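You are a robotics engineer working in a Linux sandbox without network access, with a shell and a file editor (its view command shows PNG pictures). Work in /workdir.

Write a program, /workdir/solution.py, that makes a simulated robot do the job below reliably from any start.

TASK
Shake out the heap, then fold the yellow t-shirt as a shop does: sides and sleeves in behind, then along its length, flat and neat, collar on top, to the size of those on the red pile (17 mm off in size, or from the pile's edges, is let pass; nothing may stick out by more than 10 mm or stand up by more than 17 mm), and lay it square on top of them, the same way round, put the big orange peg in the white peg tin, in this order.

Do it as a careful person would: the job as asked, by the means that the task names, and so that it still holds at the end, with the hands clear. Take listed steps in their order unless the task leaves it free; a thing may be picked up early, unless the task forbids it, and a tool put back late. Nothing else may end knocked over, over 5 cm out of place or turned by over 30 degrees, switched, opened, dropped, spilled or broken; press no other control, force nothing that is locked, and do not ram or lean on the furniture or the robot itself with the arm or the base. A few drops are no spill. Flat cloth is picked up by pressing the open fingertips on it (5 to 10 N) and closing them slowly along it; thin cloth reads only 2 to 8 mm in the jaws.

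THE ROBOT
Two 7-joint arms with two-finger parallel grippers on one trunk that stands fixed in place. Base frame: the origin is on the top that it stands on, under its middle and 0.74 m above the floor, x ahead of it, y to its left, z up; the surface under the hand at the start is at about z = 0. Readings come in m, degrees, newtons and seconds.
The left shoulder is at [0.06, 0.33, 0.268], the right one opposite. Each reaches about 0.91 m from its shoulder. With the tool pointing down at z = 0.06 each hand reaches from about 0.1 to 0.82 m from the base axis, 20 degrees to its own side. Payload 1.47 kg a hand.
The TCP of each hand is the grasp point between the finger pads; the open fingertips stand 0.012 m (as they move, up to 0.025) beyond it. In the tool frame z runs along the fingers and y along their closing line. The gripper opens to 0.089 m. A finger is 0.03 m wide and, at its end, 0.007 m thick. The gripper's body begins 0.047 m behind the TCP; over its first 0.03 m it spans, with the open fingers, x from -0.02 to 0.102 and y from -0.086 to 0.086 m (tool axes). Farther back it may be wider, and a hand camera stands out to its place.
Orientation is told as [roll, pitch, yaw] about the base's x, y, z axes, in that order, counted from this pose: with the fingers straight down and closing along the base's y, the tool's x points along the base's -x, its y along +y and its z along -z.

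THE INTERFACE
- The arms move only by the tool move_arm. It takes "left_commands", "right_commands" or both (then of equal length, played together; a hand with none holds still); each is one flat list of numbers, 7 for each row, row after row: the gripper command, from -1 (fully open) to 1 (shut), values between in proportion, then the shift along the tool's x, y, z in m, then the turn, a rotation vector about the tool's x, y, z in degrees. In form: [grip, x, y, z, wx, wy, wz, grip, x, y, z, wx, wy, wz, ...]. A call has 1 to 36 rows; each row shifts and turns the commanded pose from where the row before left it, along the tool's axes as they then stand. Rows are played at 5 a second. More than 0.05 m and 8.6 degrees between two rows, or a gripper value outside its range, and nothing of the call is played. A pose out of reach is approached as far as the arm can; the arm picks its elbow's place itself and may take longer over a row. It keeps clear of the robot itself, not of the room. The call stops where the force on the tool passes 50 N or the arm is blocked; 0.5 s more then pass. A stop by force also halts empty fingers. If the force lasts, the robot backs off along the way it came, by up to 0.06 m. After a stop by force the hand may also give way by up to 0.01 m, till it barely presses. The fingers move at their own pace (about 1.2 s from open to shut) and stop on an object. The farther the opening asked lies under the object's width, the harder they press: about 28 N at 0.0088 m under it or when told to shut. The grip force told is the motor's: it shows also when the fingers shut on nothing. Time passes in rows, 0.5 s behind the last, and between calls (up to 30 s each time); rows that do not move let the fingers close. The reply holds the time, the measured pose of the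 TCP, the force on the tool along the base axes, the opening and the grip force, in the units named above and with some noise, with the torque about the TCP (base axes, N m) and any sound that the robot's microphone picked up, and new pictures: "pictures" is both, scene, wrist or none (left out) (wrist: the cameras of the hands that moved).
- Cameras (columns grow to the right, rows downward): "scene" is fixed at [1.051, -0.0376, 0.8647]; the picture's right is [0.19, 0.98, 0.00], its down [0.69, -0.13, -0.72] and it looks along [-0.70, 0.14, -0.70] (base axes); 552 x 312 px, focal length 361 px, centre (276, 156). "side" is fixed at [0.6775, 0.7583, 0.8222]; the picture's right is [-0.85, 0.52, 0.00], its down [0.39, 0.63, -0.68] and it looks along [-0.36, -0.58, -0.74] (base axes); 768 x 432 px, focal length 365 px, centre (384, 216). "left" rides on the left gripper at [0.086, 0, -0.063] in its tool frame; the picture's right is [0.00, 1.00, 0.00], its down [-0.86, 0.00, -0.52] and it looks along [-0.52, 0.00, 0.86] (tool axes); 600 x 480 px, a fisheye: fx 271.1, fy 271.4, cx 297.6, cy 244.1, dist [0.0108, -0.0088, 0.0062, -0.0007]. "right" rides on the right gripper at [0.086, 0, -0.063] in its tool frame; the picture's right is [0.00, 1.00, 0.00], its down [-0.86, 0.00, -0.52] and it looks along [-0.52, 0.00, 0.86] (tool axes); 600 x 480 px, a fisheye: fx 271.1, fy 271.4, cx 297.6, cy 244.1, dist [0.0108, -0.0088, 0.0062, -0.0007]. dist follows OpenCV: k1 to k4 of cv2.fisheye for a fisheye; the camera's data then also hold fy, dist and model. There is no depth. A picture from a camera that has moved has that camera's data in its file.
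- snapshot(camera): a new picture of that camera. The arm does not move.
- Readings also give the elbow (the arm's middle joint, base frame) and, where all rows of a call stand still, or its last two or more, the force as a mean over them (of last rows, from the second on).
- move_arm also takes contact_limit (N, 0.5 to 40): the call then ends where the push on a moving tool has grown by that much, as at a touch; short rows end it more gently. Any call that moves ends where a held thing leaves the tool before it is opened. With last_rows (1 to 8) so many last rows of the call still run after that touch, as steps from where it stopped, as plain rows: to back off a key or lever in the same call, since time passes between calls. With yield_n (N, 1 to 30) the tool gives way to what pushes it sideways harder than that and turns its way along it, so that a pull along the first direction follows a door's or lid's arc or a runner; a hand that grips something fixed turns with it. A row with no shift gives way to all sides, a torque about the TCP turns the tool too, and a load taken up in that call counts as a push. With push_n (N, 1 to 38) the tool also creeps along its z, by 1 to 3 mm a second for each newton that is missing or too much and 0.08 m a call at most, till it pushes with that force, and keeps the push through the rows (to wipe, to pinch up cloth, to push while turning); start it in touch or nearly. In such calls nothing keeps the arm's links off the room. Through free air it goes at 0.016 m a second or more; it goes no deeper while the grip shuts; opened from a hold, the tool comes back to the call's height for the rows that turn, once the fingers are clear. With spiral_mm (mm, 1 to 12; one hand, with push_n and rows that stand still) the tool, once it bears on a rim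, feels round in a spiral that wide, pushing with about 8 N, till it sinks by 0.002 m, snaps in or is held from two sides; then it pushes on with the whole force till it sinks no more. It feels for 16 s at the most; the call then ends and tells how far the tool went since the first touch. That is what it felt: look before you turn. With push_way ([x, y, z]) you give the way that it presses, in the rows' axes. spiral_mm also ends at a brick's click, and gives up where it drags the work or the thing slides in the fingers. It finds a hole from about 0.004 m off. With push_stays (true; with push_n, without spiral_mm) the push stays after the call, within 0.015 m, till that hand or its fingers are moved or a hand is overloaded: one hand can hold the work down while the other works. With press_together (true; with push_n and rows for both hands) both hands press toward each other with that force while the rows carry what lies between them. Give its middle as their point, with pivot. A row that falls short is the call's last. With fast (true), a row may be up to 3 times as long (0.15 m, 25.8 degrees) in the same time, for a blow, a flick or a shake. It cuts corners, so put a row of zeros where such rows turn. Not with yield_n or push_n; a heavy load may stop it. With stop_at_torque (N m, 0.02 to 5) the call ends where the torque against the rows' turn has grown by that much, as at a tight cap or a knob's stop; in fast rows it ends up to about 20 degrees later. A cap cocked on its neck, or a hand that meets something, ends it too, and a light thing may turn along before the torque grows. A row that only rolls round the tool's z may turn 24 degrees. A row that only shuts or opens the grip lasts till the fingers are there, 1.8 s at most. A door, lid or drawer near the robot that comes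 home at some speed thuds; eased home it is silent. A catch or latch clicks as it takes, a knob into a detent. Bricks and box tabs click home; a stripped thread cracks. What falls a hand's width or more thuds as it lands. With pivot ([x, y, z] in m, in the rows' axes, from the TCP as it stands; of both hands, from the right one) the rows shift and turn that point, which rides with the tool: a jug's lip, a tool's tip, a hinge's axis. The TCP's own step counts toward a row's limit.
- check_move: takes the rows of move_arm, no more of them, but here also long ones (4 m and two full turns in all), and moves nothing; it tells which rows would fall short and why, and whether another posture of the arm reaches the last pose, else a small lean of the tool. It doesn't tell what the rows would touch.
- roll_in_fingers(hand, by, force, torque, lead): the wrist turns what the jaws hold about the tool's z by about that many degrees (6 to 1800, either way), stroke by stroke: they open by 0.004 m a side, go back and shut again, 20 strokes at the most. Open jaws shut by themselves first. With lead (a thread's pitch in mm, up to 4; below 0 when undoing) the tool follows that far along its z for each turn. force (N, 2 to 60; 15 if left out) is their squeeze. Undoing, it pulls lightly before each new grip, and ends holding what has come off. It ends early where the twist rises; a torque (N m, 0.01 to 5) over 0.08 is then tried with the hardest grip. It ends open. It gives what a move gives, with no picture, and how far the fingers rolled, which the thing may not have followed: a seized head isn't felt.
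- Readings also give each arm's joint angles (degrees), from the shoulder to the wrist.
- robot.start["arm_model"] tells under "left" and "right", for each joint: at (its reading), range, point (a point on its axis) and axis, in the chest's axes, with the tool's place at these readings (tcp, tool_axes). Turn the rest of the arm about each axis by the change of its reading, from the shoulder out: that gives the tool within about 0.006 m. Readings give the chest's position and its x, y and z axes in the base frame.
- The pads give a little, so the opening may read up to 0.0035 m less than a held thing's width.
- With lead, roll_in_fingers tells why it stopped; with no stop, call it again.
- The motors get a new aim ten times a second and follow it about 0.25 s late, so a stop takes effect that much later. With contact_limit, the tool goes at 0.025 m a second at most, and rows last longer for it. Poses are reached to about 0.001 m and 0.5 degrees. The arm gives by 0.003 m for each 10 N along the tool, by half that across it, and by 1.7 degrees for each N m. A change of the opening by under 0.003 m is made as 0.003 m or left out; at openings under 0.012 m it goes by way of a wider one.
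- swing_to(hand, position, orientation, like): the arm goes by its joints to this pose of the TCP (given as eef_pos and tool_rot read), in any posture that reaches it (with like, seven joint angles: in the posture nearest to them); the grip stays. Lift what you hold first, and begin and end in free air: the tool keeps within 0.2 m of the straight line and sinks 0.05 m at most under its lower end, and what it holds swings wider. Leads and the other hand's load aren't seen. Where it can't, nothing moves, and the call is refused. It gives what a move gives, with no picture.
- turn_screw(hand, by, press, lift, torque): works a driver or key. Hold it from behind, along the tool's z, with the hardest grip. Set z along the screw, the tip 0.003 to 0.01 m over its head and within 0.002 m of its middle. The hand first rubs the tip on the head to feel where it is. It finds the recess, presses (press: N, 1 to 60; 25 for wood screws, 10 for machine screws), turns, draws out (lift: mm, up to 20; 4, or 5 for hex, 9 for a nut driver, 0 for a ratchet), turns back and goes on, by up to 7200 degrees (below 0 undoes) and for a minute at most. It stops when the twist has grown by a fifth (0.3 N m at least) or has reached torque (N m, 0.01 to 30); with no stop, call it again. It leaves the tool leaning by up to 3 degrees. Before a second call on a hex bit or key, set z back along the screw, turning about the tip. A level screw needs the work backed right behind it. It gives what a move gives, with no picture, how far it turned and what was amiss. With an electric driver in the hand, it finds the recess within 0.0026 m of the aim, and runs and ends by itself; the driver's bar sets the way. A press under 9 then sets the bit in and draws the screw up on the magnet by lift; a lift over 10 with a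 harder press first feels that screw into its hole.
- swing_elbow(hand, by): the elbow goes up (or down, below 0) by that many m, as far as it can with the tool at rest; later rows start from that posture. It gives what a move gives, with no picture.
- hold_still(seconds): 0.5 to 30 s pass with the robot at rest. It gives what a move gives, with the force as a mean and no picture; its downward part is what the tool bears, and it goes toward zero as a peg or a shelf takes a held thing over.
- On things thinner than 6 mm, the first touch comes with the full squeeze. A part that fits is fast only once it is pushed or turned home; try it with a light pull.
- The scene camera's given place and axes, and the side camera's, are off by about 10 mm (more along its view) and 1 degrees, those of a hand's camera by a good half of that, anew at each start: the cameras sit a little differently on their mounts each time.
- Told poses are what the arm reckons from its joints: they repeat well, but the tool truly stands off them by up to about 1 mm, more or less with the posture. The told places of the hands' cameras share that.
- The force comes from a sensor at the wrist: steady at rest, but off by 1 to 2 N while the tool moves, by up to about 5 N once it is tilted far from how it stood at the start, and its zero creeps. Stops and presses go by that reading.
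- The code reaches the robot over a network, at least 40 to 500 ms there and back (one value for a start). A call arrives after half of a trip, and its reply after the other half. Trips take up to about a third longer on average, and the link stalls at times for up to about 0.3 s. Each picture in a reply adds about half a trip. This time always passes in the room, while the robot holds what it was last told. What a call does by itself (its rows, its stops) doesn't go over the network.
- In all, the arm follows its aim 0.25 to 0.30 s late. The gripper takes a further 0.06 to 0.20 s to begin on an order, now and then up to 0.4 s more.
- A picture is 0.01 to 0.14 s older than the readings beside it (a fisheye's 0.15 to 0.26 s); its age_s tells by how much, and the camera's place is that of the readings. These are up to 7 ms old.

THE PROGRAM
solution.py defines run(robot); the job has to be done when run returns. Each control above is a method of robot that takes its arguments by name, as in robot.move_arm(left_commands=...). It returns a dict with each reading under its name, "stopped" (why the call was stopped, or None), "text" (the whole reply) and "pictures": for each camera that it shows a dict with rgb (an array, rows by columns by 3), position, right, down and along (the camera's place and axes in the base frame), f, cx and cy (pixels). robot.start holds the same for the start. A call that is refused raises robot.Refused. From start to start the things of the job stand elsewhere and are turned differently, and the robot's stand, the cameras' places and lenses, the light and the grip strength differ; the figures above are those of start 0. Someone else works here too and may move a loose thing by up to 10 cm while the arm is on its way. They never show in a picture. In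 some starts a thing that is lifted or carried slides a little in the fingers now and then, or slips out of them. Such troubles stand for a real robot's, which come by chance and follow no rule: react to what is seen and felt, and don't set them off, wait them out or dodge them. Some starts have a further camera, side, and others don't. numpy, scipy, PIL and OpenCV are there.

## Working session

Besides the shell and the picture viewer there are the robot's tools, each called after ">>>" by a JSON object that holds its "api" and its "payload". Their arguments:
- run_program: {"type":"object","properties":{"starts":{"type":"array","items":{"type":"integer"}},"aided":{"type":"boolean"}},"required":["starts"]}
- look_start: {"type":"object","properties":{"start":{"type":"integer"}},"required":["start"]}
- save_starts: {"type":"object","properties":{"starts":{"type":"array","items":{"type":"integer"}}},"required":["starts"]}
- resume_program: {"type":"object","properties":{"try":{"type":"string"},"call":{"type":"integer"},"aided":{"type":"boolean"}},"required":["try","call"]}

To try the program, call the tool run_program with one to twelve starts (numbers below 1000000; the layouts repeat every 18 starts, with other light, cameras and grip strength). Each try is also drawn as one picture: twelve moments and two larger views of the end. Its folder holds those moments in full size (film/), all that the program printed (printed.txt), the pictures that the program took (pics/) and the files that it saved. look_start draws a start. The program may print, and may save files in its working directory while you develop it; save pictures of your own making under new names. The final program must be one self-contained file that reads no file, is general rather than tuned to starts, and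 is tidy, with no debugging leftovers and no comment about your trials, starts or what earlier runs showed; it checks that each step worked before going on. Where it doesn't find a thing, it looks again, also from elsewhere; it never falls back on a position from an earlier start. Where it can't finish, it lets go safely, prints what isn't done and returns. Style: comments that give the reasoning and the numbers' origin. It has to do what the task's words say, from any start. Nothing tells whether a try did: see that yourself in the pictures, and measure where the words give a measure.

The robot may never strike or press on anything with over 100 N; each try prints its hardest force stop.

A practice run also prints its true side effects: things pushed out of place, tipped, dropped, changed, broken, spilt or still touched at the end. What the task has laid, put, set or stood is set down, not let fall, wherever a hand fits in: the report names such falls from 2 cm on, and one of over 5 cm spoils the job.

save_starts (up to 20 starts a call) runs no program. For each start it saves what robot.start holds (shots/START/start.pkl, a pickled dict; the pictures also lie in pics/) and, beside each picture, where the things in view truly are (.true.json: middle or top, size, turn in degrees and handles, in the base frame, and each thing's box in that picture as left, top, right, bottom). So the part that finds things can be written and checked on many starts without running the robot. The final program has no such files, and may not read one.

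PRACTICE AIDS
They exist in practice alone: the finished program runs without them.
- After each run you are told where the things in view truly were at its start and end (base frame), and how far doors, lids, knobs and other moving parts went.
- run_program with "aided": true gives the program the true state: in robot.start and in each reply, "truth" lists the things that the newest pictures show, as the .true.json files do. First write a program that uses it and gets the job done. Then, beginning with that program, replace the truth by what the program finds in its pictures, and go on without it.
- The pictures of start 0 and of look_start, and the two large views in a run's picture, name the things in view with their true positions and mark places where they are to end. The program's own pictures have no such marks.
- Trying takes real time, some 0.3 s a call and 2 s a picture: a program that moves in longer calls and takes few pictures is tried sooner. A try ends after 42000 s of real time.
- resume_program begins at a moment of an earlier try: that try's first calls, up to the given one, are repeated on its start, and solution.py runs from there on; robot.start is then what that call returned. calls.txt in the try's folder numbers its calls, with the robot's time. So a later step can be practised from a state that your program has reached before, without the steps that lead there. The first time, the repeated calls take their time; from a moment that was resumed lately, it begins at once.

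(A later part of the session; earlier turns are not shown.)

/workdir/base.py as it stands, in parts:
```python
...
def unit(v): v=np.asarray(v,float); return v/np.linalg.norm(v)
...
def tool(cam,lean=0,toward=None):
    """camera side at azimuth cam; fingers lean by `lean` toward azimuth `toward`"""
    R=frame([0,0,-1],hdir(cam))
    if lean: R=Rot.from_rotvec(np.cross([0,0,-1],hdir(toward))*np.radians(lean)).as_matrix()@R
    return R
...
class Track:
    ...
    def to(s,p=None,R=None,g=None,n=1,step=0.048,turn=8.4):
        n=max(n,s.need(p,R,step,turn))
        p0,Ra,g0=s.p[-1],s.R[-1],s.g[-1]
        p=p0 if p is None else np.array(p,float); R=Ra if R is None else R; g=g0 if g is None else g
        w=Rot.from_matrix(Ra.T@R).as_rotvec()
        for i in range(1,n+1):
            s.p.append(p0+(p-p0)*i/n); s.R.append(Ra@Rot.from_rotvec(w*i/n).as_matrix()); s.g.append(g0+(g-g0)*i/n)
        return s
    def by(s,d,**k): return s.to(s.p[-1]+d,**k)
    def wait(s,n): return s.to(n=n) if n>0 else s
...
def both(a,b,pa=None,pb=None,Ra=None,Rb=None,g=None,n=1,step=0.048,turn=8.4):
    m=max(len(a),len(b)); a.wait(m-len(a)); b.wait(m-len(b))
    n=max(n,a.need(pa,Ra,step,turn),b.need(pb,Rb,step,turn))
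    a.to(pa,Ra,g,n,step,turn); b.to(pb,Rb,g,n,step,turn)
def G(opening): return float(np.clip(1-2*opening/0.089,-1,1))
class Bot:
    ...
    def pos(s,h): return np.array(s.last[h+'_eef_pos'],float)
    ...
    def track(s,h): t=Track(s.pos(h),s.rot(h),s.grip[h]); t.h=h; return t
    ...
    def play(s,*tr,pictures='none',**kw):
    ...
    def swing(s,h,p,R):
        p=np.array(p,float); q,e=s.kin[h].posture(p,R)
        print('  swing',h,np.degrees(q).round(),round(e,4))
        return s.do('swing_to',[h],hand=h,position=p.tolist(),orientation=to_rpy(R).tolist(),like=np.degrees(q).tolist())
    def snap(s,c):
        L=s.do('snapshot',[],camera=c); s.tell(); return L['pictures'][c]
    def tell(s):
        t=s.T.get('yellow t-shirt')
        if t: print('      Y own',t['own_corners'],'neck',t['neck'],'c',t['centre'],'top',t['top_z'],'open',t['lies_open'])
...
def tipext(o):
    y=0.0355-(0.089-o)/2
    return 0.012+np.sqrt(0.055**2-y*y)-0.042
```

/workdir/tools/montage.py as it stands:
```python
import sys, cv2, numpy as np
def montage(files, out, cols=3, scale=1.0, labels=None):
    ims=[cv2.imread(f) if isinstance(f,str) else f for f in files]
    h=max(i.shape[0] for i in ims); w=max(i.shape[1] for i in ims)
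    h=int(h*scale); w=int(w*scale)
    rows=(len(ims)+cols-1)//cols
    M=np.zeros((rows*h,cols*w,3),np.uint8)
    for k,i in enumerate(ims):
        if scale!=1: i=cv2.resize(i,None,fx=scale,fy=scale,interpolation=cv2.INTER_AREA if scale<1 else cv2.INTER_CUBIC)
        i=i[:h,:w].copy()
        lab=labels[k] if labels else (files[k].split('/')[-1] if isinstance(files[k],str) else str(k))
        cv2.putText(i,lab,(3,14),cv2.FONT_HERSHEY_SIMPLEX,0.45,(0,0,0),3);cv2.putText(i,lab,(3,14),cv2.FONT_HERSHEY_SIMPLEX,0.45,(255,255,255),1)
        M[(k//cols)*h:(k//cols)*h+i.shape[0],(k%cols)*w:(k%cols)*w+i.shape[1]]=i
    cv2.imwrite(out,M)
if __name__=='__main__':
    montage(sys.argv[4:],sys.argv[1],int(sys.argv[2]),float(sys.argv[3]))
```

>>> {"api": "run_program", "payload": {"starts": [7,13,5,9], "aided": true}}

```text
start 7: the program ran to its end; ended at 63 s after 19 calls; force stops 0; side effects: none; picture: runs/004_start7/film.png
truly, at the start (base frame, m): yellow t-shirt middle [0.564, 0.561, 0.032], its own corners (two of the hem, then the upper outer ends) [[0.485, 0.558, 0.001], [0.558, 0.565, 0.001], [0.612, 0.461, 0.001], [0.511, 0.639, 0.001]], the middle of its top edge [0.648, 0.537, 0.005], 21% lying open; big orange peg middle [0.259, -0.231, 0.008], turned 14.0 degrees; white peg tin top [0.331, -0.358, 0.004], turned -178.0 degrees; folded red t-shirt middle [0.291, 0.521, 0.031], turned -82.0 degrees; white peg tin middle [0.331, -0.358, 0.03], turned -88.0 degrees; folded red t-shirt middle [0.285, 0.526, 0.01], turned -85.0 degrees
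truly, at the end (base frame, m): yellow t-shirt middle [0.412, 0.053, 0.019], its own corners (two of the hem, then the upper outer ends) [[0.425, 0.117, 0.02], [0.41, 0.1, 0.002], [0.388, 0.223, 0.003], [0.366, -0.073, 0.029]], the middle of its top edge [0.475, 0.062, 0.018], 28% lying open; big orange peg middle [0.259, -0.231, 0.008], turned 14.0 degrees; white peg tin top [0.331, -0.358, 0.004], turned -178.0 degrees; white peg tin middle [0.331, -0.358, 0.03], turned -88.0 degrees; orange hand towel middle [0.79, 0.152, 0.573], its own corners [[0.786, 0.301, 0.428], [0.772, 0.008, 0.423], [0.793, 0.004, 0.432], [0.798, 0.301, 0.427]], 5% lying open
, 0.0, -120.1] F [-1.0, -0.4, 4.7] o 0.0403 q [17, 6, 4, 151, -1, 23, 82]
#10 move_arm t=24.7 (+1.1) real 4 
      l [0.4002, 0.1983, 0.0525] [0.0, 0.0, -120.1] F [0.0, 0.0, 0.0] o 0.0403 q [17, 0, 5, 151, 0, 29, 81]
#11 move_arm t=26.7 (+2.0) real 4 
      l [0.4, 0.1984, 0.2023] [0.1, 0.0, -120.0] F [-0.2, -0.2, -0.1] o 0.0403 q [16, -19, 5, 140, 2, 58, 80]
#12 move_arm t=30.1 (+3.4) real 12 
      l [0.518, 0.6294, 0.1912] [0.1, -0.1, -145.6] F [0.0, 0.0, -0.2] o 0.0491 q [-10, 18, -26, 102, 9, 62, -5]
      Y own [[0.485, 0.558, 0.001], [0.558, 0.565, 0.001], [0.612, 0.461, 0.001], [0.511, 0.639, 0.001]] neck [0.648, 0.537, 0.005] c [0.564, 0.561, 0.032] top 0.111 open 0.21
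#13 move_arm t=42.4 (+12.3) real 345 
      l [0.5176, 0.628, 0.2732] [0.0, 0.1, -145.8] F [0.2, 0.0, -0.4] o 0.0036 q [-11, 15, -26, 93, 7, 74, -3]
      Y own [[0.457, 0.572, 0.002], [0.54, 0.569, 0.002], [0.635, 0.549, 0.001], [0.505, 0.646, 0.23]] neck [0.609, 0.643, 0.082] c [0.542, 0.598, 0.095] top 0.265 open 0.18
#14 move_arm t=46.5 (+4.1) real 92 
      l [0.4019, 0.1489, 0.7] [43.7, -10.6, -114.0] F [0.4, 0.3, -0.8] o 0.0036 q [0, -24, 11, 77, 21, 85, 88]
      r [0.3802, -0.2604, 0.42] [0.2, -44.8, 90.0] F [0.4, -0.2, -0.6] o 0.0888 q [-9, -27, -8, 120, 40, 98, 76]
      Y own [[0.397, 0.116, 0.428], [0.416, 0.036, 0.276], [0.391, 0.131, 0.302], [0.403, 0.136, 0.657]] neck [0.484, 0.144, 0.512] c [0.414, 0.119, 0.494] top 0.695 open 0.14
#15 snapshot t=46.5 (+0.0) real 26 
      > taken
      Y own [[0.416, 0.136, 0.43], [0.437, 0.077, 0.271], [0.406, 0.169, 0.3], [0.402, 0.136, 0.657]] neck [0.484, 0.15, 0.511] c [0.422, 0.136, 0.493] top 0.695 open 0.12
#16 move_arm t=55.9 (+9.4) real 150 
      l [0.4211, -0.1013, 0.1399] [0.0, 0.1, -110.2] F [0.2, -0.1, -0.6] o 0.0888 q [24, 26, 30, 102, -15, 57, 130]
      r [0.2995, -0.4505, 0.4198] [0.0, 0.0, 89.9] F [0.1, -0.3, 0.1] o 0.0888 q [-17, -37, -6, 117, -4, 100, 68]
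#17 move_arm t=58.4 (+2.5) real 8 
      l [0.419, 0.0999, 0.3804] [0.1, 25.0, -109.8] F [0.5, -0.1, 0.0] o 0.0888 q [19, -3, 26, 96, -21, 97, 114]
      Y own [[0.425, 0.117, 0.02], [0.41, 0.1, 0.002], [0.388, 0.223, 0.003], [0.366, -0.073, 0.029]] neck [0.475, 0.062, 0.018] c [0.412, 0.053, 0.019] top 0.051 open 0.28
#18 snapshot t=58.4 (+0.0) real 3 
      > taken
      Y own [[0.425, 0.117, 0.02], [0.41, 0.1, 0.002], [0.388, 0.223, 0.003], [0.366, -0.073, 0.029]] neck [0.475, 0.062, 0.018] c [0.412, 0.053, 0.019] top 0.051 open 0.28
T1 1798425719.7939615

start 13: the program ran to its end; ended at 29 s after 10 calls; force stops 0; side effects: none; picture: runs/004_start13/film.png
truly, at the start (base frame, m): yellow t-shirt middle [0.541, 0.174, 0.032], its own corners (two of the hem, then the upper outer ends) [[0.462, 0.185, 0.001], [0.535, 0.179, 0.001], [0.57, 0.068, 0.001], [0.502, 0.26, 0.001]], the middle of its top edge [0.619, 0.136, 0.005], 21% lying open; big orange peg middle [0.248, -0.556, 0.008], turned 19.0 degrees; white peg tin top [0.294, -0.683, 0.004], turned -70.0 degrees; white peg tin middle [0.294, -0.683, 0.03], turned 20.0 degrees; folded red t-shirt middle [0.291, 0.216, 0.031], turned -102.0 degrees; folded red t-shirt middle [0.286, 0.222, 0.01], turned -105.0 degrees
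truly, at the end (base frame, m): yellow t-shirt middle [0.433, -0.108, 0.02], its own corners (two of the hem, then the upper outer ends) [[0.402, 0.076, 0.002], [0.465, -0.071, 0.01], [0.455, -0.314, 0.008], [0.472, 0.039, 0.001]], the middle of its top edge [0.397, -0.112, 0.009], 30% lying open; big orange peg middle [0.248, -0.556, 0.008], turned 19.0 degrees; white peg tin top [0.294, -0.683, 0.004], turned -70.0 degrees; teal swim shorts middle [0.545, -0.671, 0.031], its own corners (two of the hem, then the upper outer ends) [[0.502, -0.639, 0.001], [0.531, -0.751, 0.001], [0.578, -0.713, 0.004], [0.598, -0.678, 0.001]], the middle of its top edge [0.655, -0.694, 0.02], 24% lying open; white peg tin middle [0.294, -0.683, 0.03], turned 20.0 degrees
 [0.502, 0.26, 0.001]] neck [0.619, 0.136, 0.005] c [0.541, 0.174, 0.032] top 0.111 open 0.21
#4 move_arm t=16.5 (+6.6) real 160 
      l [0.5669, 0.0797, 0.2734] [0.1, -0.1, -164.4] F [0.0, 0.2, -0.4] o 0.0047 q [32, 18, -6, 87, 2, 75, 40]
      Y own [[0.462, 0.183, 0.002], [0.548, 0.146, 0.002], [0.569, 0.079, 0.254], [0.502, 0.26, 0.001]] neck [0.597, 0.088, 0.028] c [0.541, 0.146, 0.079] top 0.281 open 0.2
#5 move_arm t=19.4 (+2.9) real 71 
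      l [0.4158, -0.1475, 0.6519] [40.0, -7.4, -119.6] F [0.1, 0.7, -1.9] o 0.0044 q [58, 27, 4, 22, -16, 93, 117]
      r [0.3797, -0.5858, 0.4197] [-0.3, -44.9, 90.2] F [0.0, 0.1, -0.2] o 0.0887 q [-53, 17, -4, 69, 31, 129, 45]
      > left hand out of reach, approached as far as the arm can: row 10 (row 10: the arm is stretched; short by 0.011 m and 1.0 degrees)
      !! left off by 0.058, wanted [ 0.4   -0.176  0.7  ]
      Y own [[0.391, -0.178, 0.192], [0.473, -0.15, 0.342], [0.427, -0.154, 0.637], [0.464, -0.165, 0.2]] neck [0.384, -0.195, 0.418] c [0.431, -0.159, 0.401] top 0.657 open 0.1
#6 snapshot t=19.4 (+0.0) real 13 
      > taken
      Y own [[0.41, -0.11, 0.189], [0.48, -0.107, 0.346], [0.428, -0.154, 0.637], [0.477, -0.096, 0.203]] neck [0.392, -0.181, 0.412] c [0.438, -0.129, 0.401] top 0.657 open 0.1
#7 move_arm t=24.8 (+5.4) real 131 
      l [0.4182, -0.2952, 0.0972] [0.0, 0.0, -110.0] F [-0.2, 0.3, -0.2] o 0.0044 q [60, 73, 0, 22, 0, 84, 130]
      r [0.3004, -0.7761, 0.4207] [0.3, -0.2, 90.1] F [0.0, 0.2, -0.4] o 0.0887 q [-53, 10, -10, 73, 2, 98, 27]
      > left hand out of reach, approached as far as the arm can: row 18 (row 18: the arm is stretched; short by 0.036 m and 0.0 degrees)
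      !! left off by 0.138, wanted [ 0.42  -0.426  0.14 ]
#8 move_arm t=26.3 (+1.5) real 37 
      l [0.4174, -0.2908, 0.1085] [0.0, 0.9, -110.0] F [0.1, 0.4, -0.2] o 0.0868 q [60, 72, 0, 23, 0, 86, 130]
      > left hand out of reach, approached as far as the arm can: row 1 (row 1: the arm is stretched; short by 0.03 m and 3.0 degrees)
      !! left off by 0.279, wanted [ 0.42  -0.226  0.38 ]
      Y own [[0.402, 0.076, 0.002], [0.465, -0.071, 0.01], [0.455, -0.314, 0.008], [0.472, 0.039, 0.001]] neck [0.397, -0.112, 0.009] c [0.433, -0.108, 0.02] top 0.074 open 0.3
#9 snapshot t=26.3 (+0.0) real 4 
      > taken
      Y own [[0.402, 0.076, 0.002], [0.465, -0.071, 0.01], [0.455, -0.314, 0.008], [0.472, 0.039, 0.001]] neck [0.397, -0.112, 0.009] c [0.433, -0.108, 0.02] top 0.074 open 0.3
T1 1798425459.3033762

start 5: the program ran to its end; ended at 39 s after 11 calls; force stops 0; side effects: none; picture: runs/004_start5/film.png
truly, at the start (base frame, m): yellow t-shirt middle [0.596, 0.315, 0.032], its own corners (two of the hem, then the upper outer ends) [[0.518, 0.305, 0.001], [0.589, 0.318, 0.001], [0.653, 0.221, 0.001], [0.536, 0.388, 0.001]], the middle of its top edge [0.682, 0.299, 0.005], 21% lying open; big orange peg middle [0.311, -0.439, 0.008], turned 1.0 degrees; white peg tin top [0.341, -0.543, 0.004], turned 21.0 degrees
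truly, at the end (base frame, m): yellow t-shirt middle [0.392, -0.233, 0.023], its own corners (two of the hem, then the upper outer ends) [[0.349, -0.199, 0.002], [0.418, -0.259, 0.003], [0.43, -0.14, 0.001], [0.324, -0.2, 0.001]], the middle of its top edge [0.414, -0.12, 0.002], 22% lying open; big orange peg middle [0.311, -0.439, 0.008], turned 1.0 degrees; white peg tin top [0.341, -0.543, 0.004], turned 21.0 degrees; white peg tin middle [0.341, -0.543, 0.03], turned 111.0 degrees
 -114.1] F [0.1, -0.8, -0.3] o 0.0067 q [32, 2, 25, 52, -16, 83, 122]
      r [0.3801, -0.469, 0.4202] [0.2, -44.9, 89.9] F [-0.3, -0.3, -0.2] o 0.0888 q [-39, -3, -8, 95, 33, 119, 52]
      Y own [[0.374, -0.122, 0.545], [0.41, -0.111, 0.601], [0.455, -0.108, 0.521], [0.368, -0.123, 0.45]] neck [0.465, -0.068, 0.513] c [0.409, -0.08, 0.608] top 0.723 open 0.12
#5 snapshot t=21.6 (+0.0) real 14 
      > taken
      Y own [[0.368, -0.119, 0.546], [0.408, -0.111, 0.601], [0.451, -0.11, 0.521], [0.36, -0.121, 0.448]] neck [0.461, -0.071, 0.512] c [0.409, -0.079, 0.607] top 0.723 open 0.11
#6 move_arm t=26.9 (+5.3) real 156 
      l [0.4006, -0.0582, 0.7006] [44.2, -10.6, -114.2] F [0.3, -0.3, -0.4] o 0.0067 q [32, 2, 25, 52, -16, 83, 122]
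      r [0.3802, -0.469, 0.4202] [0.2, -44.9, 89.9] F [0.1, -0.2, -0.3] o 0.0888 q [-38, -3, -8, 95, 33, 119, 52]
      Y own [[0.371, -0.121, 0.545], [0.411, -0.113, 0.602], [0.456, -0.105, 0.521], [0.368, -0.123, 0.447]] neck [0.459, -0.063, 0.51] c [0.409, -0.078, 0.607] top 0.723 open 0.11
#7 snapshot t=26.9 (+0.0) real 11 
      > taken
      Y own [[0.371, -0.121, 0.545], [0.411, -0.112, 0.601], [0.454, -0.103, 0.519], [0.367, -0.12, 0.446]] neck [0.457, -0.062, 0.509] c [0.409, -0.077, 0.607] top 0.723 open 0.11
#8 move_arm t=32.6 (+5.7) real 134 
      l [0.419, -0.2989, 0.0447] [0.1, 0.2, -110.0] F [0.6, 1.1, 2.8] o 0.0067 q [58, 78, 12, 23, -12, 80, 133]
      r [0.2996, -0.6589, 0.4197] [-0.2, 0.0, 90.0] F [-0.1, 0.0, 0.2] o 0.0888 q [-42, -12, -11, 97, -2, 94, 38]
      > left hand out of reach, approached as far as the arm can: row 22 (row 22: the arm is stretched; short by 0.011 m and 0.0 degrees)
      !! left off by 0.096, wanted [ 0.42  -0.309  0.14 ]
#9 move_arm t=35.3 (+2.7) real 50 
      l [0.4209, -0.1218, 0.3517] [-0.1, 22.9, -110.2] F [0.2, 0.1, 0.0] o 0.0888 q [63, 47, -10, 28, -13, 118, 120]
      > left hand out of reach, approached as far as the arm can: row 9 (row 9: the arm is stretched; short by 0.031 m and 2.0 degrees)
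      !! left off by 0.031, wanted [ 0.42  -0.109  0.38 ]
      Y own [[0.349, -0.199, 0.002], [0.418, -0.259, 0.003], [0.43, -0.14, 0.001], [0.324, -0.2, 0.001]] neck [0.414, -0.12, 0.002] c [0.392, -0.233, 0.023] top 0.088 open 0.22
#10 snapshot t=35.3 (+0.0) real 2 
      > taken
      Y own [[0.349, -0.199, 0.002], [0.418, -0.259, 0.003], [0.43, -0.14, 0.001], [0.324, -0.2, 0.001]] neck [0.414, -0.12, 0.002] c [0.392, -0.233, 0.023] top 0.088 open 0.22
T1 1798425675.2307227

start 9: the program ran to its end; ended at 35 s after 10 calls; force stops 0; side effects: none; picture: runs/004_start9/film.png
truly, at the start (base frame, m): yellow t-shirt middle [0.605, 0.409, 0.032], its own corners (two of the hem, then the upper outer ends) [[0.526, 0.404, 0.001], [0.598, 0.413, 0.001], [0.655, 0.311, 0.001], [0.55, 0.486, 0.001]], the middle of its top edge [0.689, 0.387, 0.005], 21% lying open; big orange peg middle [0.301, -0.406, 0.008], turned -10.0 degrees; white peg tin top [0.366, -0.536, 0.004], turned 156.0 degrees; folded red t-shirt middle [0.294, 0.398, 0.031], turned -77.0 degrees; folded red t-shirt middle [0.287, 0.402, 0.01], turned -80.0 degrees; white peg tin middle [0.366, -0.536, 0.03], turned -114.0 degrees; teal swim shorts middle [0.595, -0.521, 0.031], its own corners (two of the hem, then the upper outer ends) [[0.552, -0.489, 0.001], [0.581, -0.601, 0.001], [0.628, -0.563, 0.004], [0.648, -0.529, 0.001]], the middle of its top edge [0.705, -0.544, 0.02], 24% lying open
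truly, at the end (base frame, m): yellow t-shirt middle [0.428, -0.176, 0.02], its own corners (two of the hem, then the upper outer ends) [[0.359, -0.263, 0.014], [0.36, -0.213, 0.002], [0.484, -0.021, 0.001], [0.368, -0.117, 0.014]], the middle of its top edge [0.388, -0.105, 0.002], 24% lying open; big orange peg middle [0.301, -0.406, 0.008], turned -10.0 degrees; white peg tin top [0.366, -0.536, 0.004], turned 156.0 degrees; white peg tin middle [0.366, -0.536, 0.03], turned -114.0 degrees
g_to t=4.7 (+4.7) real 11 
      r [0.3499, -0.4962, 0.3501] [-0.1, -0.1, 90.1] F [0.0, 0.3, -0.1] o 0.0889 q [-36, -28, 4, 123, 2, 85, 58]
  swing left [ 42.  -1.   0. 122.   0.  58. 102.] 0.0
#2 swing_to t=10.4 (+5.7) real 13 
      l [0.3999, 0.0238, 0.1999] [-0.2, 0.1, -119.9] F [-0.1, 0.0, 0.4] o 0.0889 q [36, 0, 6, 122, 0, 58, 102]
#3 move_arm t=13.0 (+2.6) real 9 
      l [0.5396, 0.4055, 0.1905] [0.0, -0.4, -86.4] F [0.0, 0.1, 0.3] o 0.0499 q [8, 5, -18, 117, 2, 58, 83]
      Y own [[0.526, 0.404, 0.001], [0.598, 0.413, 0.001], [0.655, 0.311, 0.001], [0.55, 0.486, 0.001]] neck [0.689, 0.387, 0.005] c [0.605, 0.409, 0.032] top 0.111 open 0.21
#4 move_arm t=19.0 (+6.0) real 204 
      l [0.5362, 0.4036, 0.2727] [-0.1, -0.2, -86.5] F [0.0, 0.1, -0.6] o 0.0091 q [9, 1, -18, 108, 0, 71, 84]
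      Y own [[0.509, 0.371, 0.212], [0.544, 0.301, 0.069], [0.622, 0.407, 0.001], [0.487, 0.422, 0.109]] neck [0.535, 0.417, 0.055] c [0.545, 0.419, 0.15] top 0.285 open 0.13
#5 move_arm t=22.2 (+3.2) real 110 
      l [0.3998, -0.0262, 0.6994] [43.9, -10.5, -114.1] F [-0.2, -0.2, -0.5] o 0.0088 q [24, -5, 24, 60, -8, 81, 118]
      r [0.3804, -0.4356, 0.42] [0.3, -45.0, 89.7] F [-0.3, 0.5, -1.5] o 0.0889 q [-35, -8, -8, 100, 34, 116, 55]
      Y own [[0.396, -0.063, 0.639], [0.371, -0.136, 0.508], [0.468, -0.029, 0.386], [0.385, -0.015, 0.52]] neck [0.435, -0.066, 0.494] c [0.434, -0.034, 0.579] top 0.708 open 0.12
#6 snapshot t=22.2 (+0.0) real 6 
      > taken
      Y own [[0.395, -0.063, 0.64], [0.375, -0.12, 0.504], [0.471, 0.007, 0.386], [0.393, -0.004, 0.519]] neck [0.438, -0.048, 0.49] c [0.435, -0.025, 0.579] top 0.709 open 0.11
#7 move_arm t=30.2 (+8.0) real 189 
      l [0.4216, -0.2766, 0.1412] [0.5, 0.2, -110.1] F [-0.1, 0.2, 0.4] o 0.0889 q [54, 59, 13, 42, -12, 80, 133]
      r [0.2991, -0.6263, 0.4208] [-0.1, 0.1, 90.1] F [-0.1, 0.3, -0.1] o 0.0889 q [-38, -16, -10, 102, -3, 94, 42]
#8 move_arm t=32.4 (+2.2) real 8 
      l [0.4208, -0.0752, 0.3801] [0.2, 24.6, -110.0] F [-0.3, 0.2, 0.5] o 0.0889 q [55, 32, 5, 49, -23, 114, 123]
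      Y own [[0.359, -0.263, 0.014], [0.36, -0.213, 0.002], [0.484, -0.021, 0.001], [0.368, -0.117, 0.014]] neck [0.388, -0.105, 0.002] c [0.428, -0.176, 0.02] top 0.067 open 0.24
#9 snapshot t=32.4 (+0.0) real 1 
      > taken
      Y own [[0.359, -0.263, 0.014], [0.36, -0.213, 0.002], [0.484, -0.021, 0.001], [0.368, -0.117, 0.014]] neck [0.388, -0.105, 0.002] c [0.428, -0.176, 0.02] top 0.067 open 0.24
T1 1798425565.1425805
```

```bash
cd /workdir; grep -H '^T[01]' runs/004_*/printed.txt; head -30 runs/004_start7/printed.txt; ls runs/004_start7/pics/*.png; P=runs/004_start7/pics; python3 tools/montage.py view/a.png 3 0.8 $(ls $P/*.png | grep -v 000_)
```

```text
runs/004_start13/printed.txt:T0 1798425009.625007
runs/004_start13/printed.txt:T1 1798425459.3033762
runs/004_start5/printed.txt:T0 1798425008.8739848
runs/004_start5/printed.txt:T1 1798425675.2307227
runs/004_start7/printed.txt:T0 1798425008.5760722
runs/004_start7/printed.txt:T1 1798425719.7939615
runs/004_start9/printed.txt:T0 1798425009.245401
runs/004_start9/printed.txt:T1 1798425565.1425805
T0 1798425008.5760722
      Y own [[0.485, 0.558, 0.001], [0.558, 0.565, 0.001], [0.612, 0.461, 0.001], [0.511, 0.639, 0.001]] neck [0.648, 0.537, 0.005] c [0.564, 0.561, 0.032] top 0.111 open 0.21
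  swing right [-12. -37.  10. 129.   6.  88.  85.] 0.0
#1 swing_to t=5.4 (+5.4) real 13 
      r [0.3502, -0.3213, 0.3497] [-0.1, -0.2, 89.8] F [0.0, 0.1, -0.1] o 0.0888 q [-13, -37, 10, 129, 6, 88, 85]
  swing left [ 16. -19.   5. 141.   2.  58.  80.] 0.0
#2 swing_to t=10.9 (+5.5) real 14 
      l [0.3999, 0.1987, 0.2001] [-0.1, -0.1, -120.0] F [-0.2, 0.1, 0.2] o 0.0888 q [18, -18, 3, 140, 1, 58, 80]
#3 move_arm t=13.3 (+2.4) real 6 
      l [0.4004, 0.1998, 0.0202] [-0.1, -0.1, -120.1] F [-0.2, 0.2, 0.0] o 0.0888 q [17, 6, 4, 151, -1, 23, 82]
#4 move_arm t=15.1 (+1.8) real 4 
      l [0.4004, 0.1997, 0.012] [-0.1, -0.1, -120.1] F [-0.2, 0.0, 0.0] o 0.0888 q [17, 8, 4, 151, -1, 21, 82]
#5 move_arm t=16.9 (+1.8) real 5 
      l [0.4008, 0.1995, 0.0118] [0.0, 0.0, -120.1] F [-1.8, 0.5, 5.0] o 0.0892 q [17, 8, 4, 151, -2, 21, 82]
#6 move_arm t=18.2 (+1.3) real 4 
      l [0.4005, 0.2001, 0.0398] [0.0, -0.1, -120.2] F [0.1, 0.1, 0.0] o 0.0888 q [16, 3, 4, 151, 0, 27, 81]
#7 move_arm t=20.0 (+1.8) real 5 
      l [0.4002, 0.1983, 0.0322] [-0.2, -0.1, -120.1] F [0.1, 0.0, -0.1] o 0.0403 q [17, 4, 4, 151, 0, 25, 81]
#8 move_arm t=21.8 (+1.8) real 5 
      l [0.4001, 0.1982, 0.024] [-0.2, -0.1, -120.1] F [-0.1, 0.0, 0.1] o 0.0403 q [17, 6, 4, 151, -1, 24, 82]
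#9 move_arm t=23.6 (+1.8) real 5 
      l [0.4006, 0.1978, 0.0239] [0.1, 0.0, -120.1] F [-1.0, -0.4, 4.7] o 0.0403 q [17, 6, 4, 151, -1, 23, 82]
#10 move_arm t=24.7 (+1.1) real 4 
      l [0.4002, 0.1983, 0.0525] [0.0, 0.0, -120.1] F [0.0, 0.0, 0.0] o 0.0403 q [17, 0, 5, 151, 0, 29, 81]
#11 move_arm t=26.7 (+2.0) real 4 
      l [0.4, 0.1984, 0.2023] [0.1, 0.0, -120.0] F [-0.2, -0.2, -0.1] o 0.0403 q [16, -19, 5, 140, 2, 58, 80]
#12 move_arm t=30.1 (+3.4) real 12 
      l [0.518, 0.6294, 0.1912] [0.1, -0.1, -145.6] F [0.0, 0.0, -0.2] o 0.0491 q [-10, 18, -26, 102, 9, 62, -5]
      Y own [[0.485, 0.558, 0.001], [0.558, 0.565, 0.001], [0.612, 0.461, 0.001], [0.511, 0.639, 0.001]] neck [0.648, 0.537, 0.005] c [0.564, 0.561, 0.032] top 0.111 open 0.21
#13 move_arm t=42.4 (+12.3) real 345 
runs/004_start7/pics/000_left.png
runs/004_start7/pics/000_right.png
runs/004_start7/pics/000_scene.png
runs/004_start7/pics/000_side.png
runs/004_start7/pics/016_left.png
runs/004_start7/pics/018_left.png
runs/004_start7/pics/020_left.png
runs/004_start7/pics/020_right.png
runs/004_start7/pics/020_scene.png
runs/004_start7/pics/021_side.png
runs/004_start7/pics/024_left.png
runs/004_start7/pics/024_scene.png
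runs/004_start7/pics/025_side.png
```

View /workdir/view/a.png

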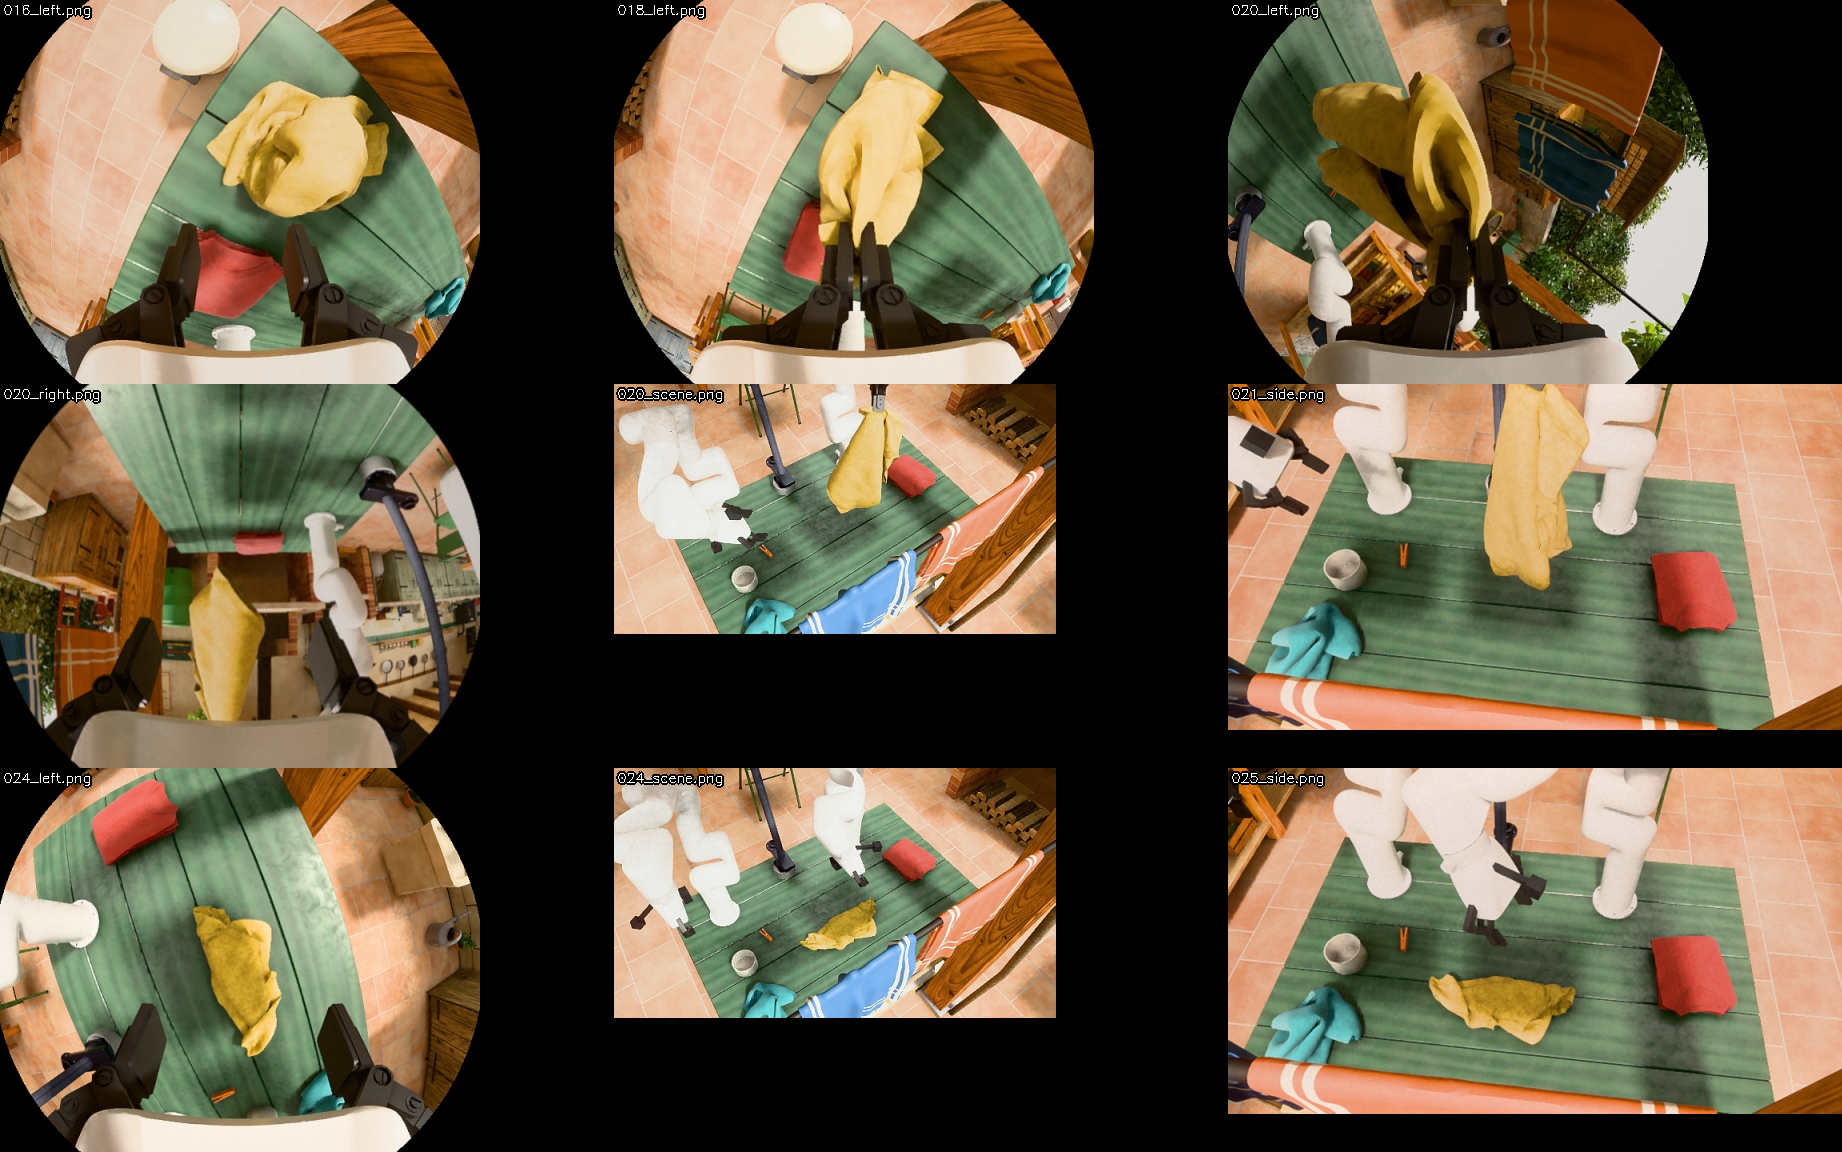

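```bash
cd /workdir; python3 tools/montage.py view/a.png 4 0.75 $(ls runs/004_start13/pics/*.png | grep -v 000_) $(ls runs/004_start9/pics/*.png | grep -v 000_| grep -v side)
```

```text
(no output)
```

View /workdir/view/a.png

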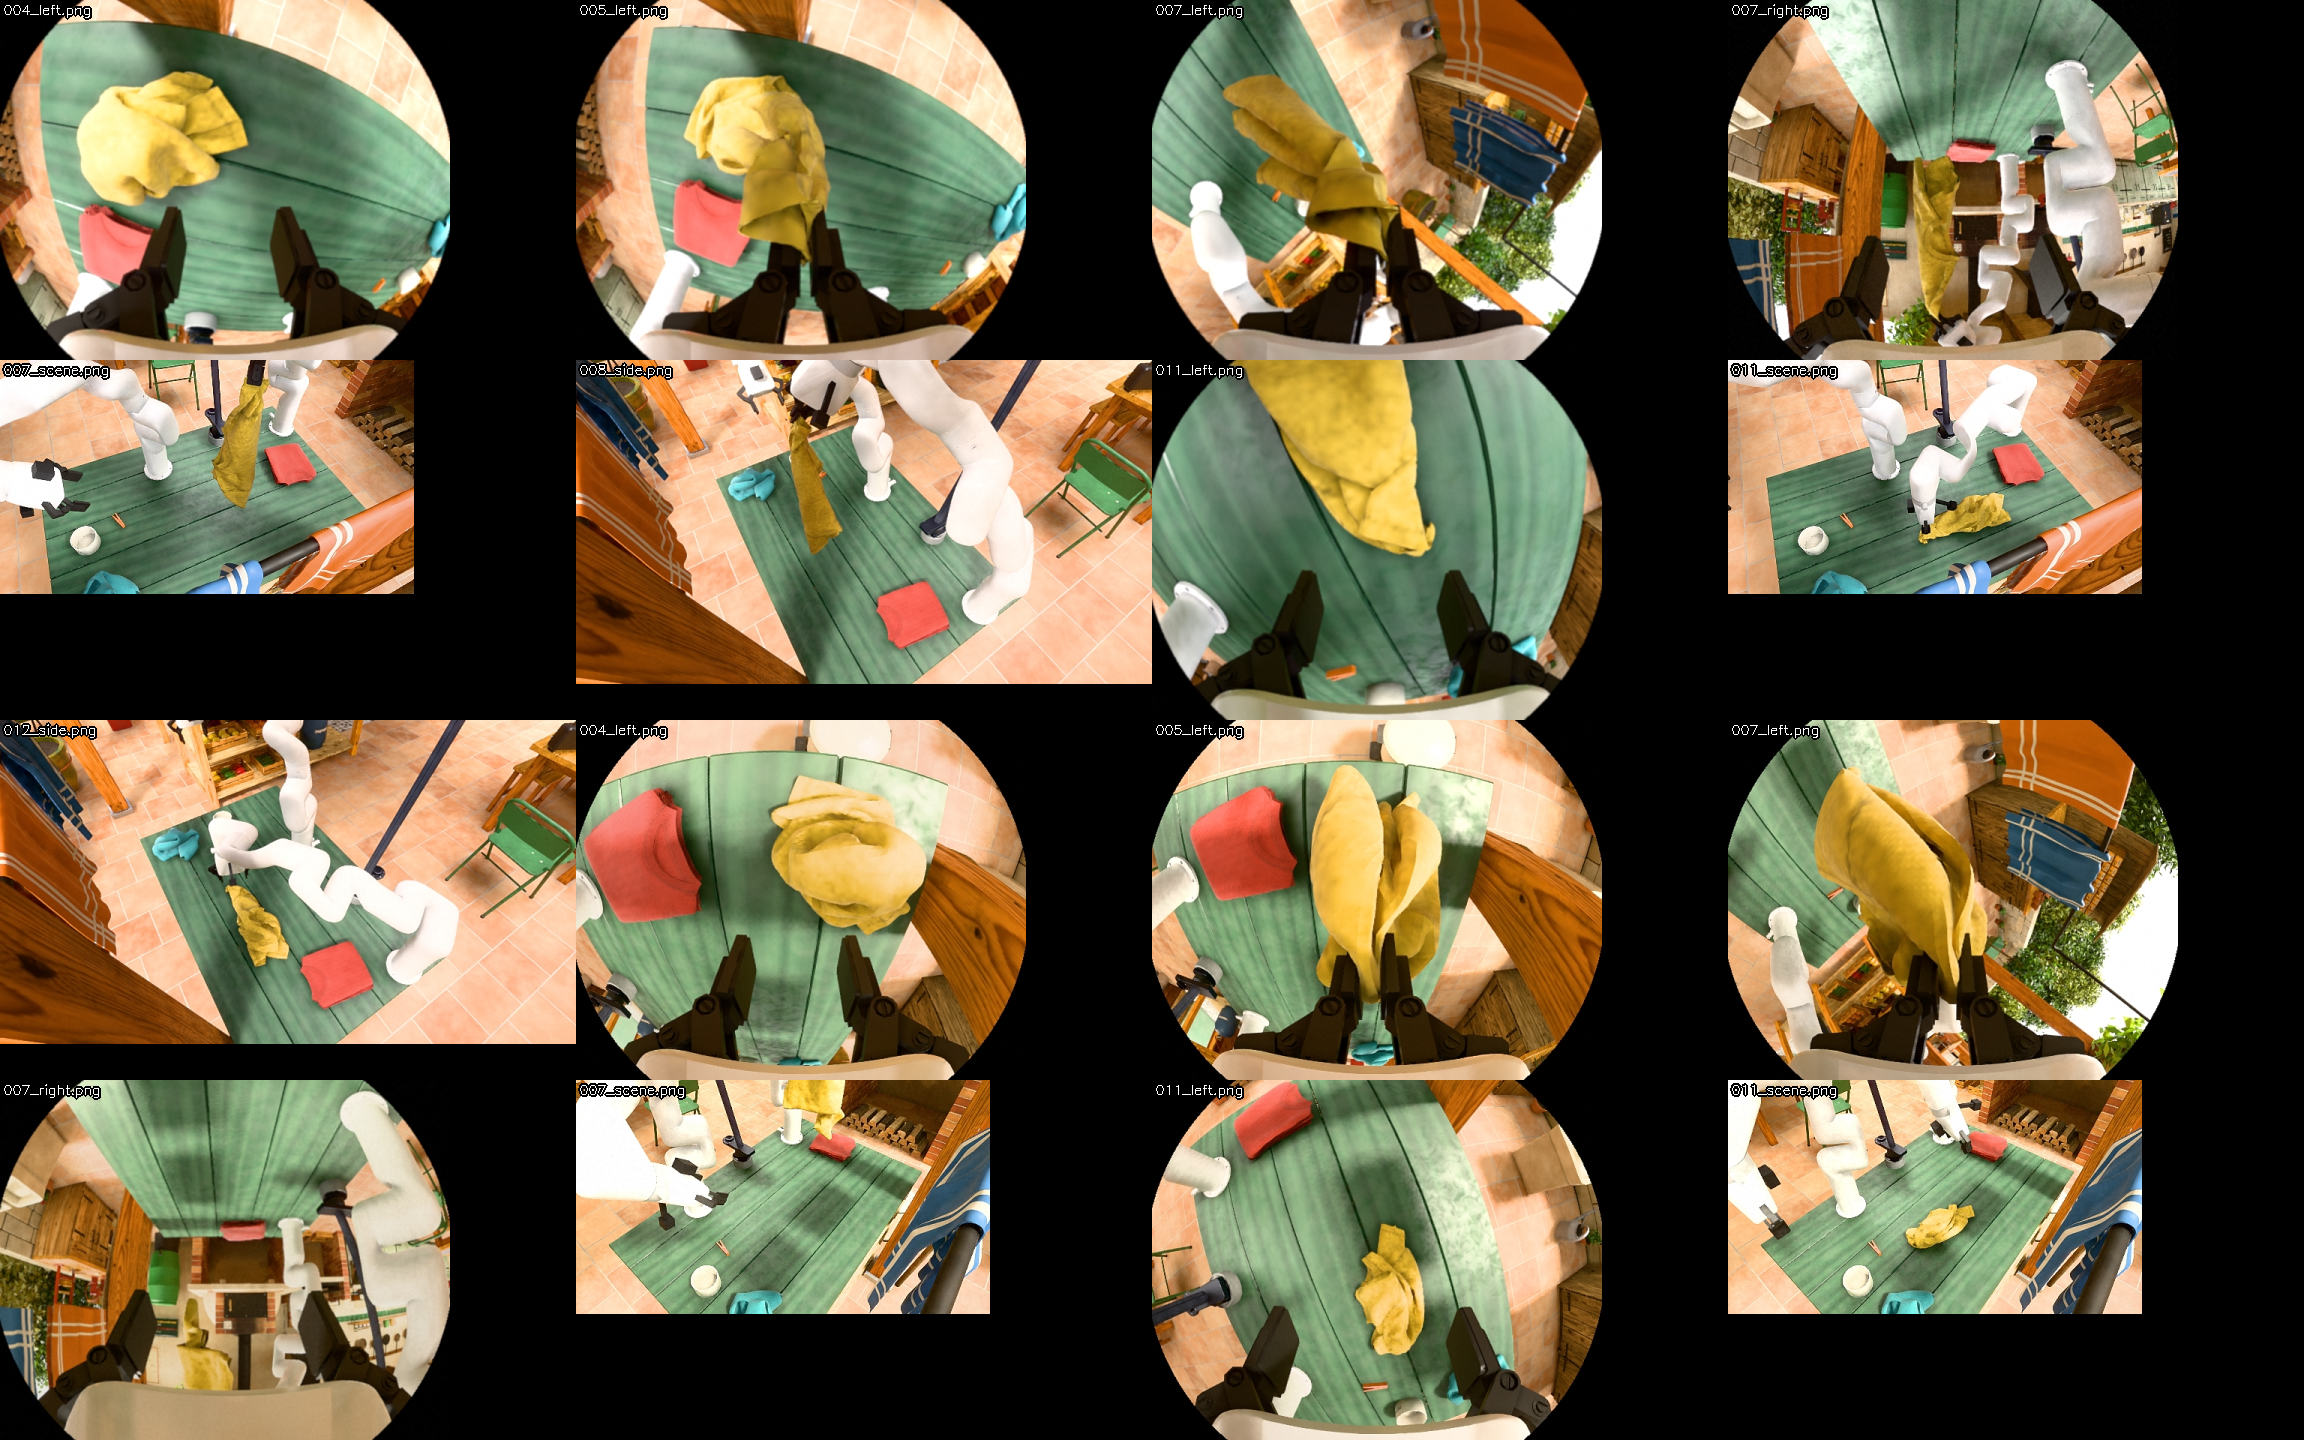

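```bash
cd /workdir; cat > solution.py <<'E'
import sys,os
sys.path.insert(0,'/workdir')
from base import *
def azim(d): return np.degrees(np.arctan2(d[1],d[0]))
def pinch(t,p,d,o=0.05,up=0.10,mid=None):
    """close along d"""
    mid=(45 if t.h=='left' else -45) if mid is None else mid
    cam=(azim(d)+90-mid+90)%180-90+mid
    R=tool(cam); p=np.array([p[0],p[1],0.])
    t.to(p+[0,0,up],R,g=G(o)).to(p+[0,0,0.04]).to(p+[0,0,tipext(o)+0.001],n=1).wait(1).to(g=1).wait(1)
    return t
def run(robot):
    print('T0',time.time())
    b=Bot(robot); b.tell()
    own=b.own(); c=np.array(b.T['yellow t-shirt']['centre'])
    peg=np.array(b.T['big orange peg']['centre']); yc=np.clip(0,peg[1]+0.30,peg[1]+0.40); xe=c[0]+0.10
    v=[0,1,2,3,4,5,6,7,8,9,13,15].index(b.start)
    second=[3,0][v%2]; style=(v//2)%3
    print('VAR second',second,'style',style)
    b.swing('right',[0.35,yc-0.42,0.35],tool(-90))
    b.swing('left',[0.42,yc+0.25,0.25],tool(45))
    d=unit((c-own[2])*[1,1,0])
    t=pinch(b.track('left'),own[2]+d*0.012,d,up=0.18)
    t.by([0,0,0.25]); b.play(t)
    t=b.track('left').to([0.42,yc+0.05,0.55],tool(70,25,-35)).to([0.38,yc-0.12,0.55],tool(60,35,-45)).wait(2).to([0.38,yc-0.10,0.40],tool(60,20,-45)).to([0.40,yc+0.05,0.22],tool(70)).to([0.42,yc+0.22,0.12]).wait(1)
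    r=b.track('right'); r.wait(len(t)-6).to([0.36,yc-0.22,0.25],tool(-90,15,-90))
    b.play(t,r,pictures='both'); b.snap('side')
    own=b.own(); c=np.array(b.T['yellow t-shirt']['centre'])
    d=unit((c-own[second])*[1,1,0])
    r=pinch(b.track('right'),own[second]+d*0.012,d); t=b.track('left')
    r.by([0,0,0.05])
    x0=0.42
    both(t,r,[x0,yc+0.18,0.45],[x0,yc-0.18,0.45],tool(90),tool(-90))
    b.play(t,r,pictures='both')
    t=b.track('left'); r=b.track('right')
    both(t,r,[x0,yc+0.28,0.45],[x0,yc-0.28,0.45])
    b.play(t,r,pictures='both',contact_limit=2.5); b.snap('side')
    w=(b.pos('left')[1]-b.pos('right')[1])/2-0.005; print('WIDTH',2*w)
    t=b.track('left'); r=b.track('right')
    def go(x,z,**k): both(t,r,[x,yc+w,z],[x,yc-w,z],**k)
    if style==0:
        go(xe-0.12,0.40); go(xe-0.12,0.30); go(xe-0.25,0.14); go(xe-0.42,0.04)
        b.play(t,r)
    elif style==1:
        go(0.2,0.40); go(0.2,0.30); go(0.33,0.14); go(0.5,0.04)
        b.play(t,r)
    else:
        go(0.25,0.42); go(0.25,0.42,n=2); go(0.50,0.38,step=0.14); go(0.48,0.25,step=0.14); go(0.36,0.10,step=0.14); go(0.24,0.04,step=0.07)
        b.play(t,r,fast=True)
    t=b.track('left'); r=b.track('right')
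    both(t,r,g=G(0.04)); both(t,r,t.p[-1]+[0,0.02,0.1],r.p[-1]+[0,-0.02,0.1])
    both(t,r,[0.38,yc+0.12,0.33],[0.38,yc-0.12,0.33],tool(90,10,90),tool(-90,10,-90),g=-1); both(t,r)
    b.play(t,r,pictures='both'); b.snap('side')
    print('T1',time.time())
E
```

```text
(no output)
```

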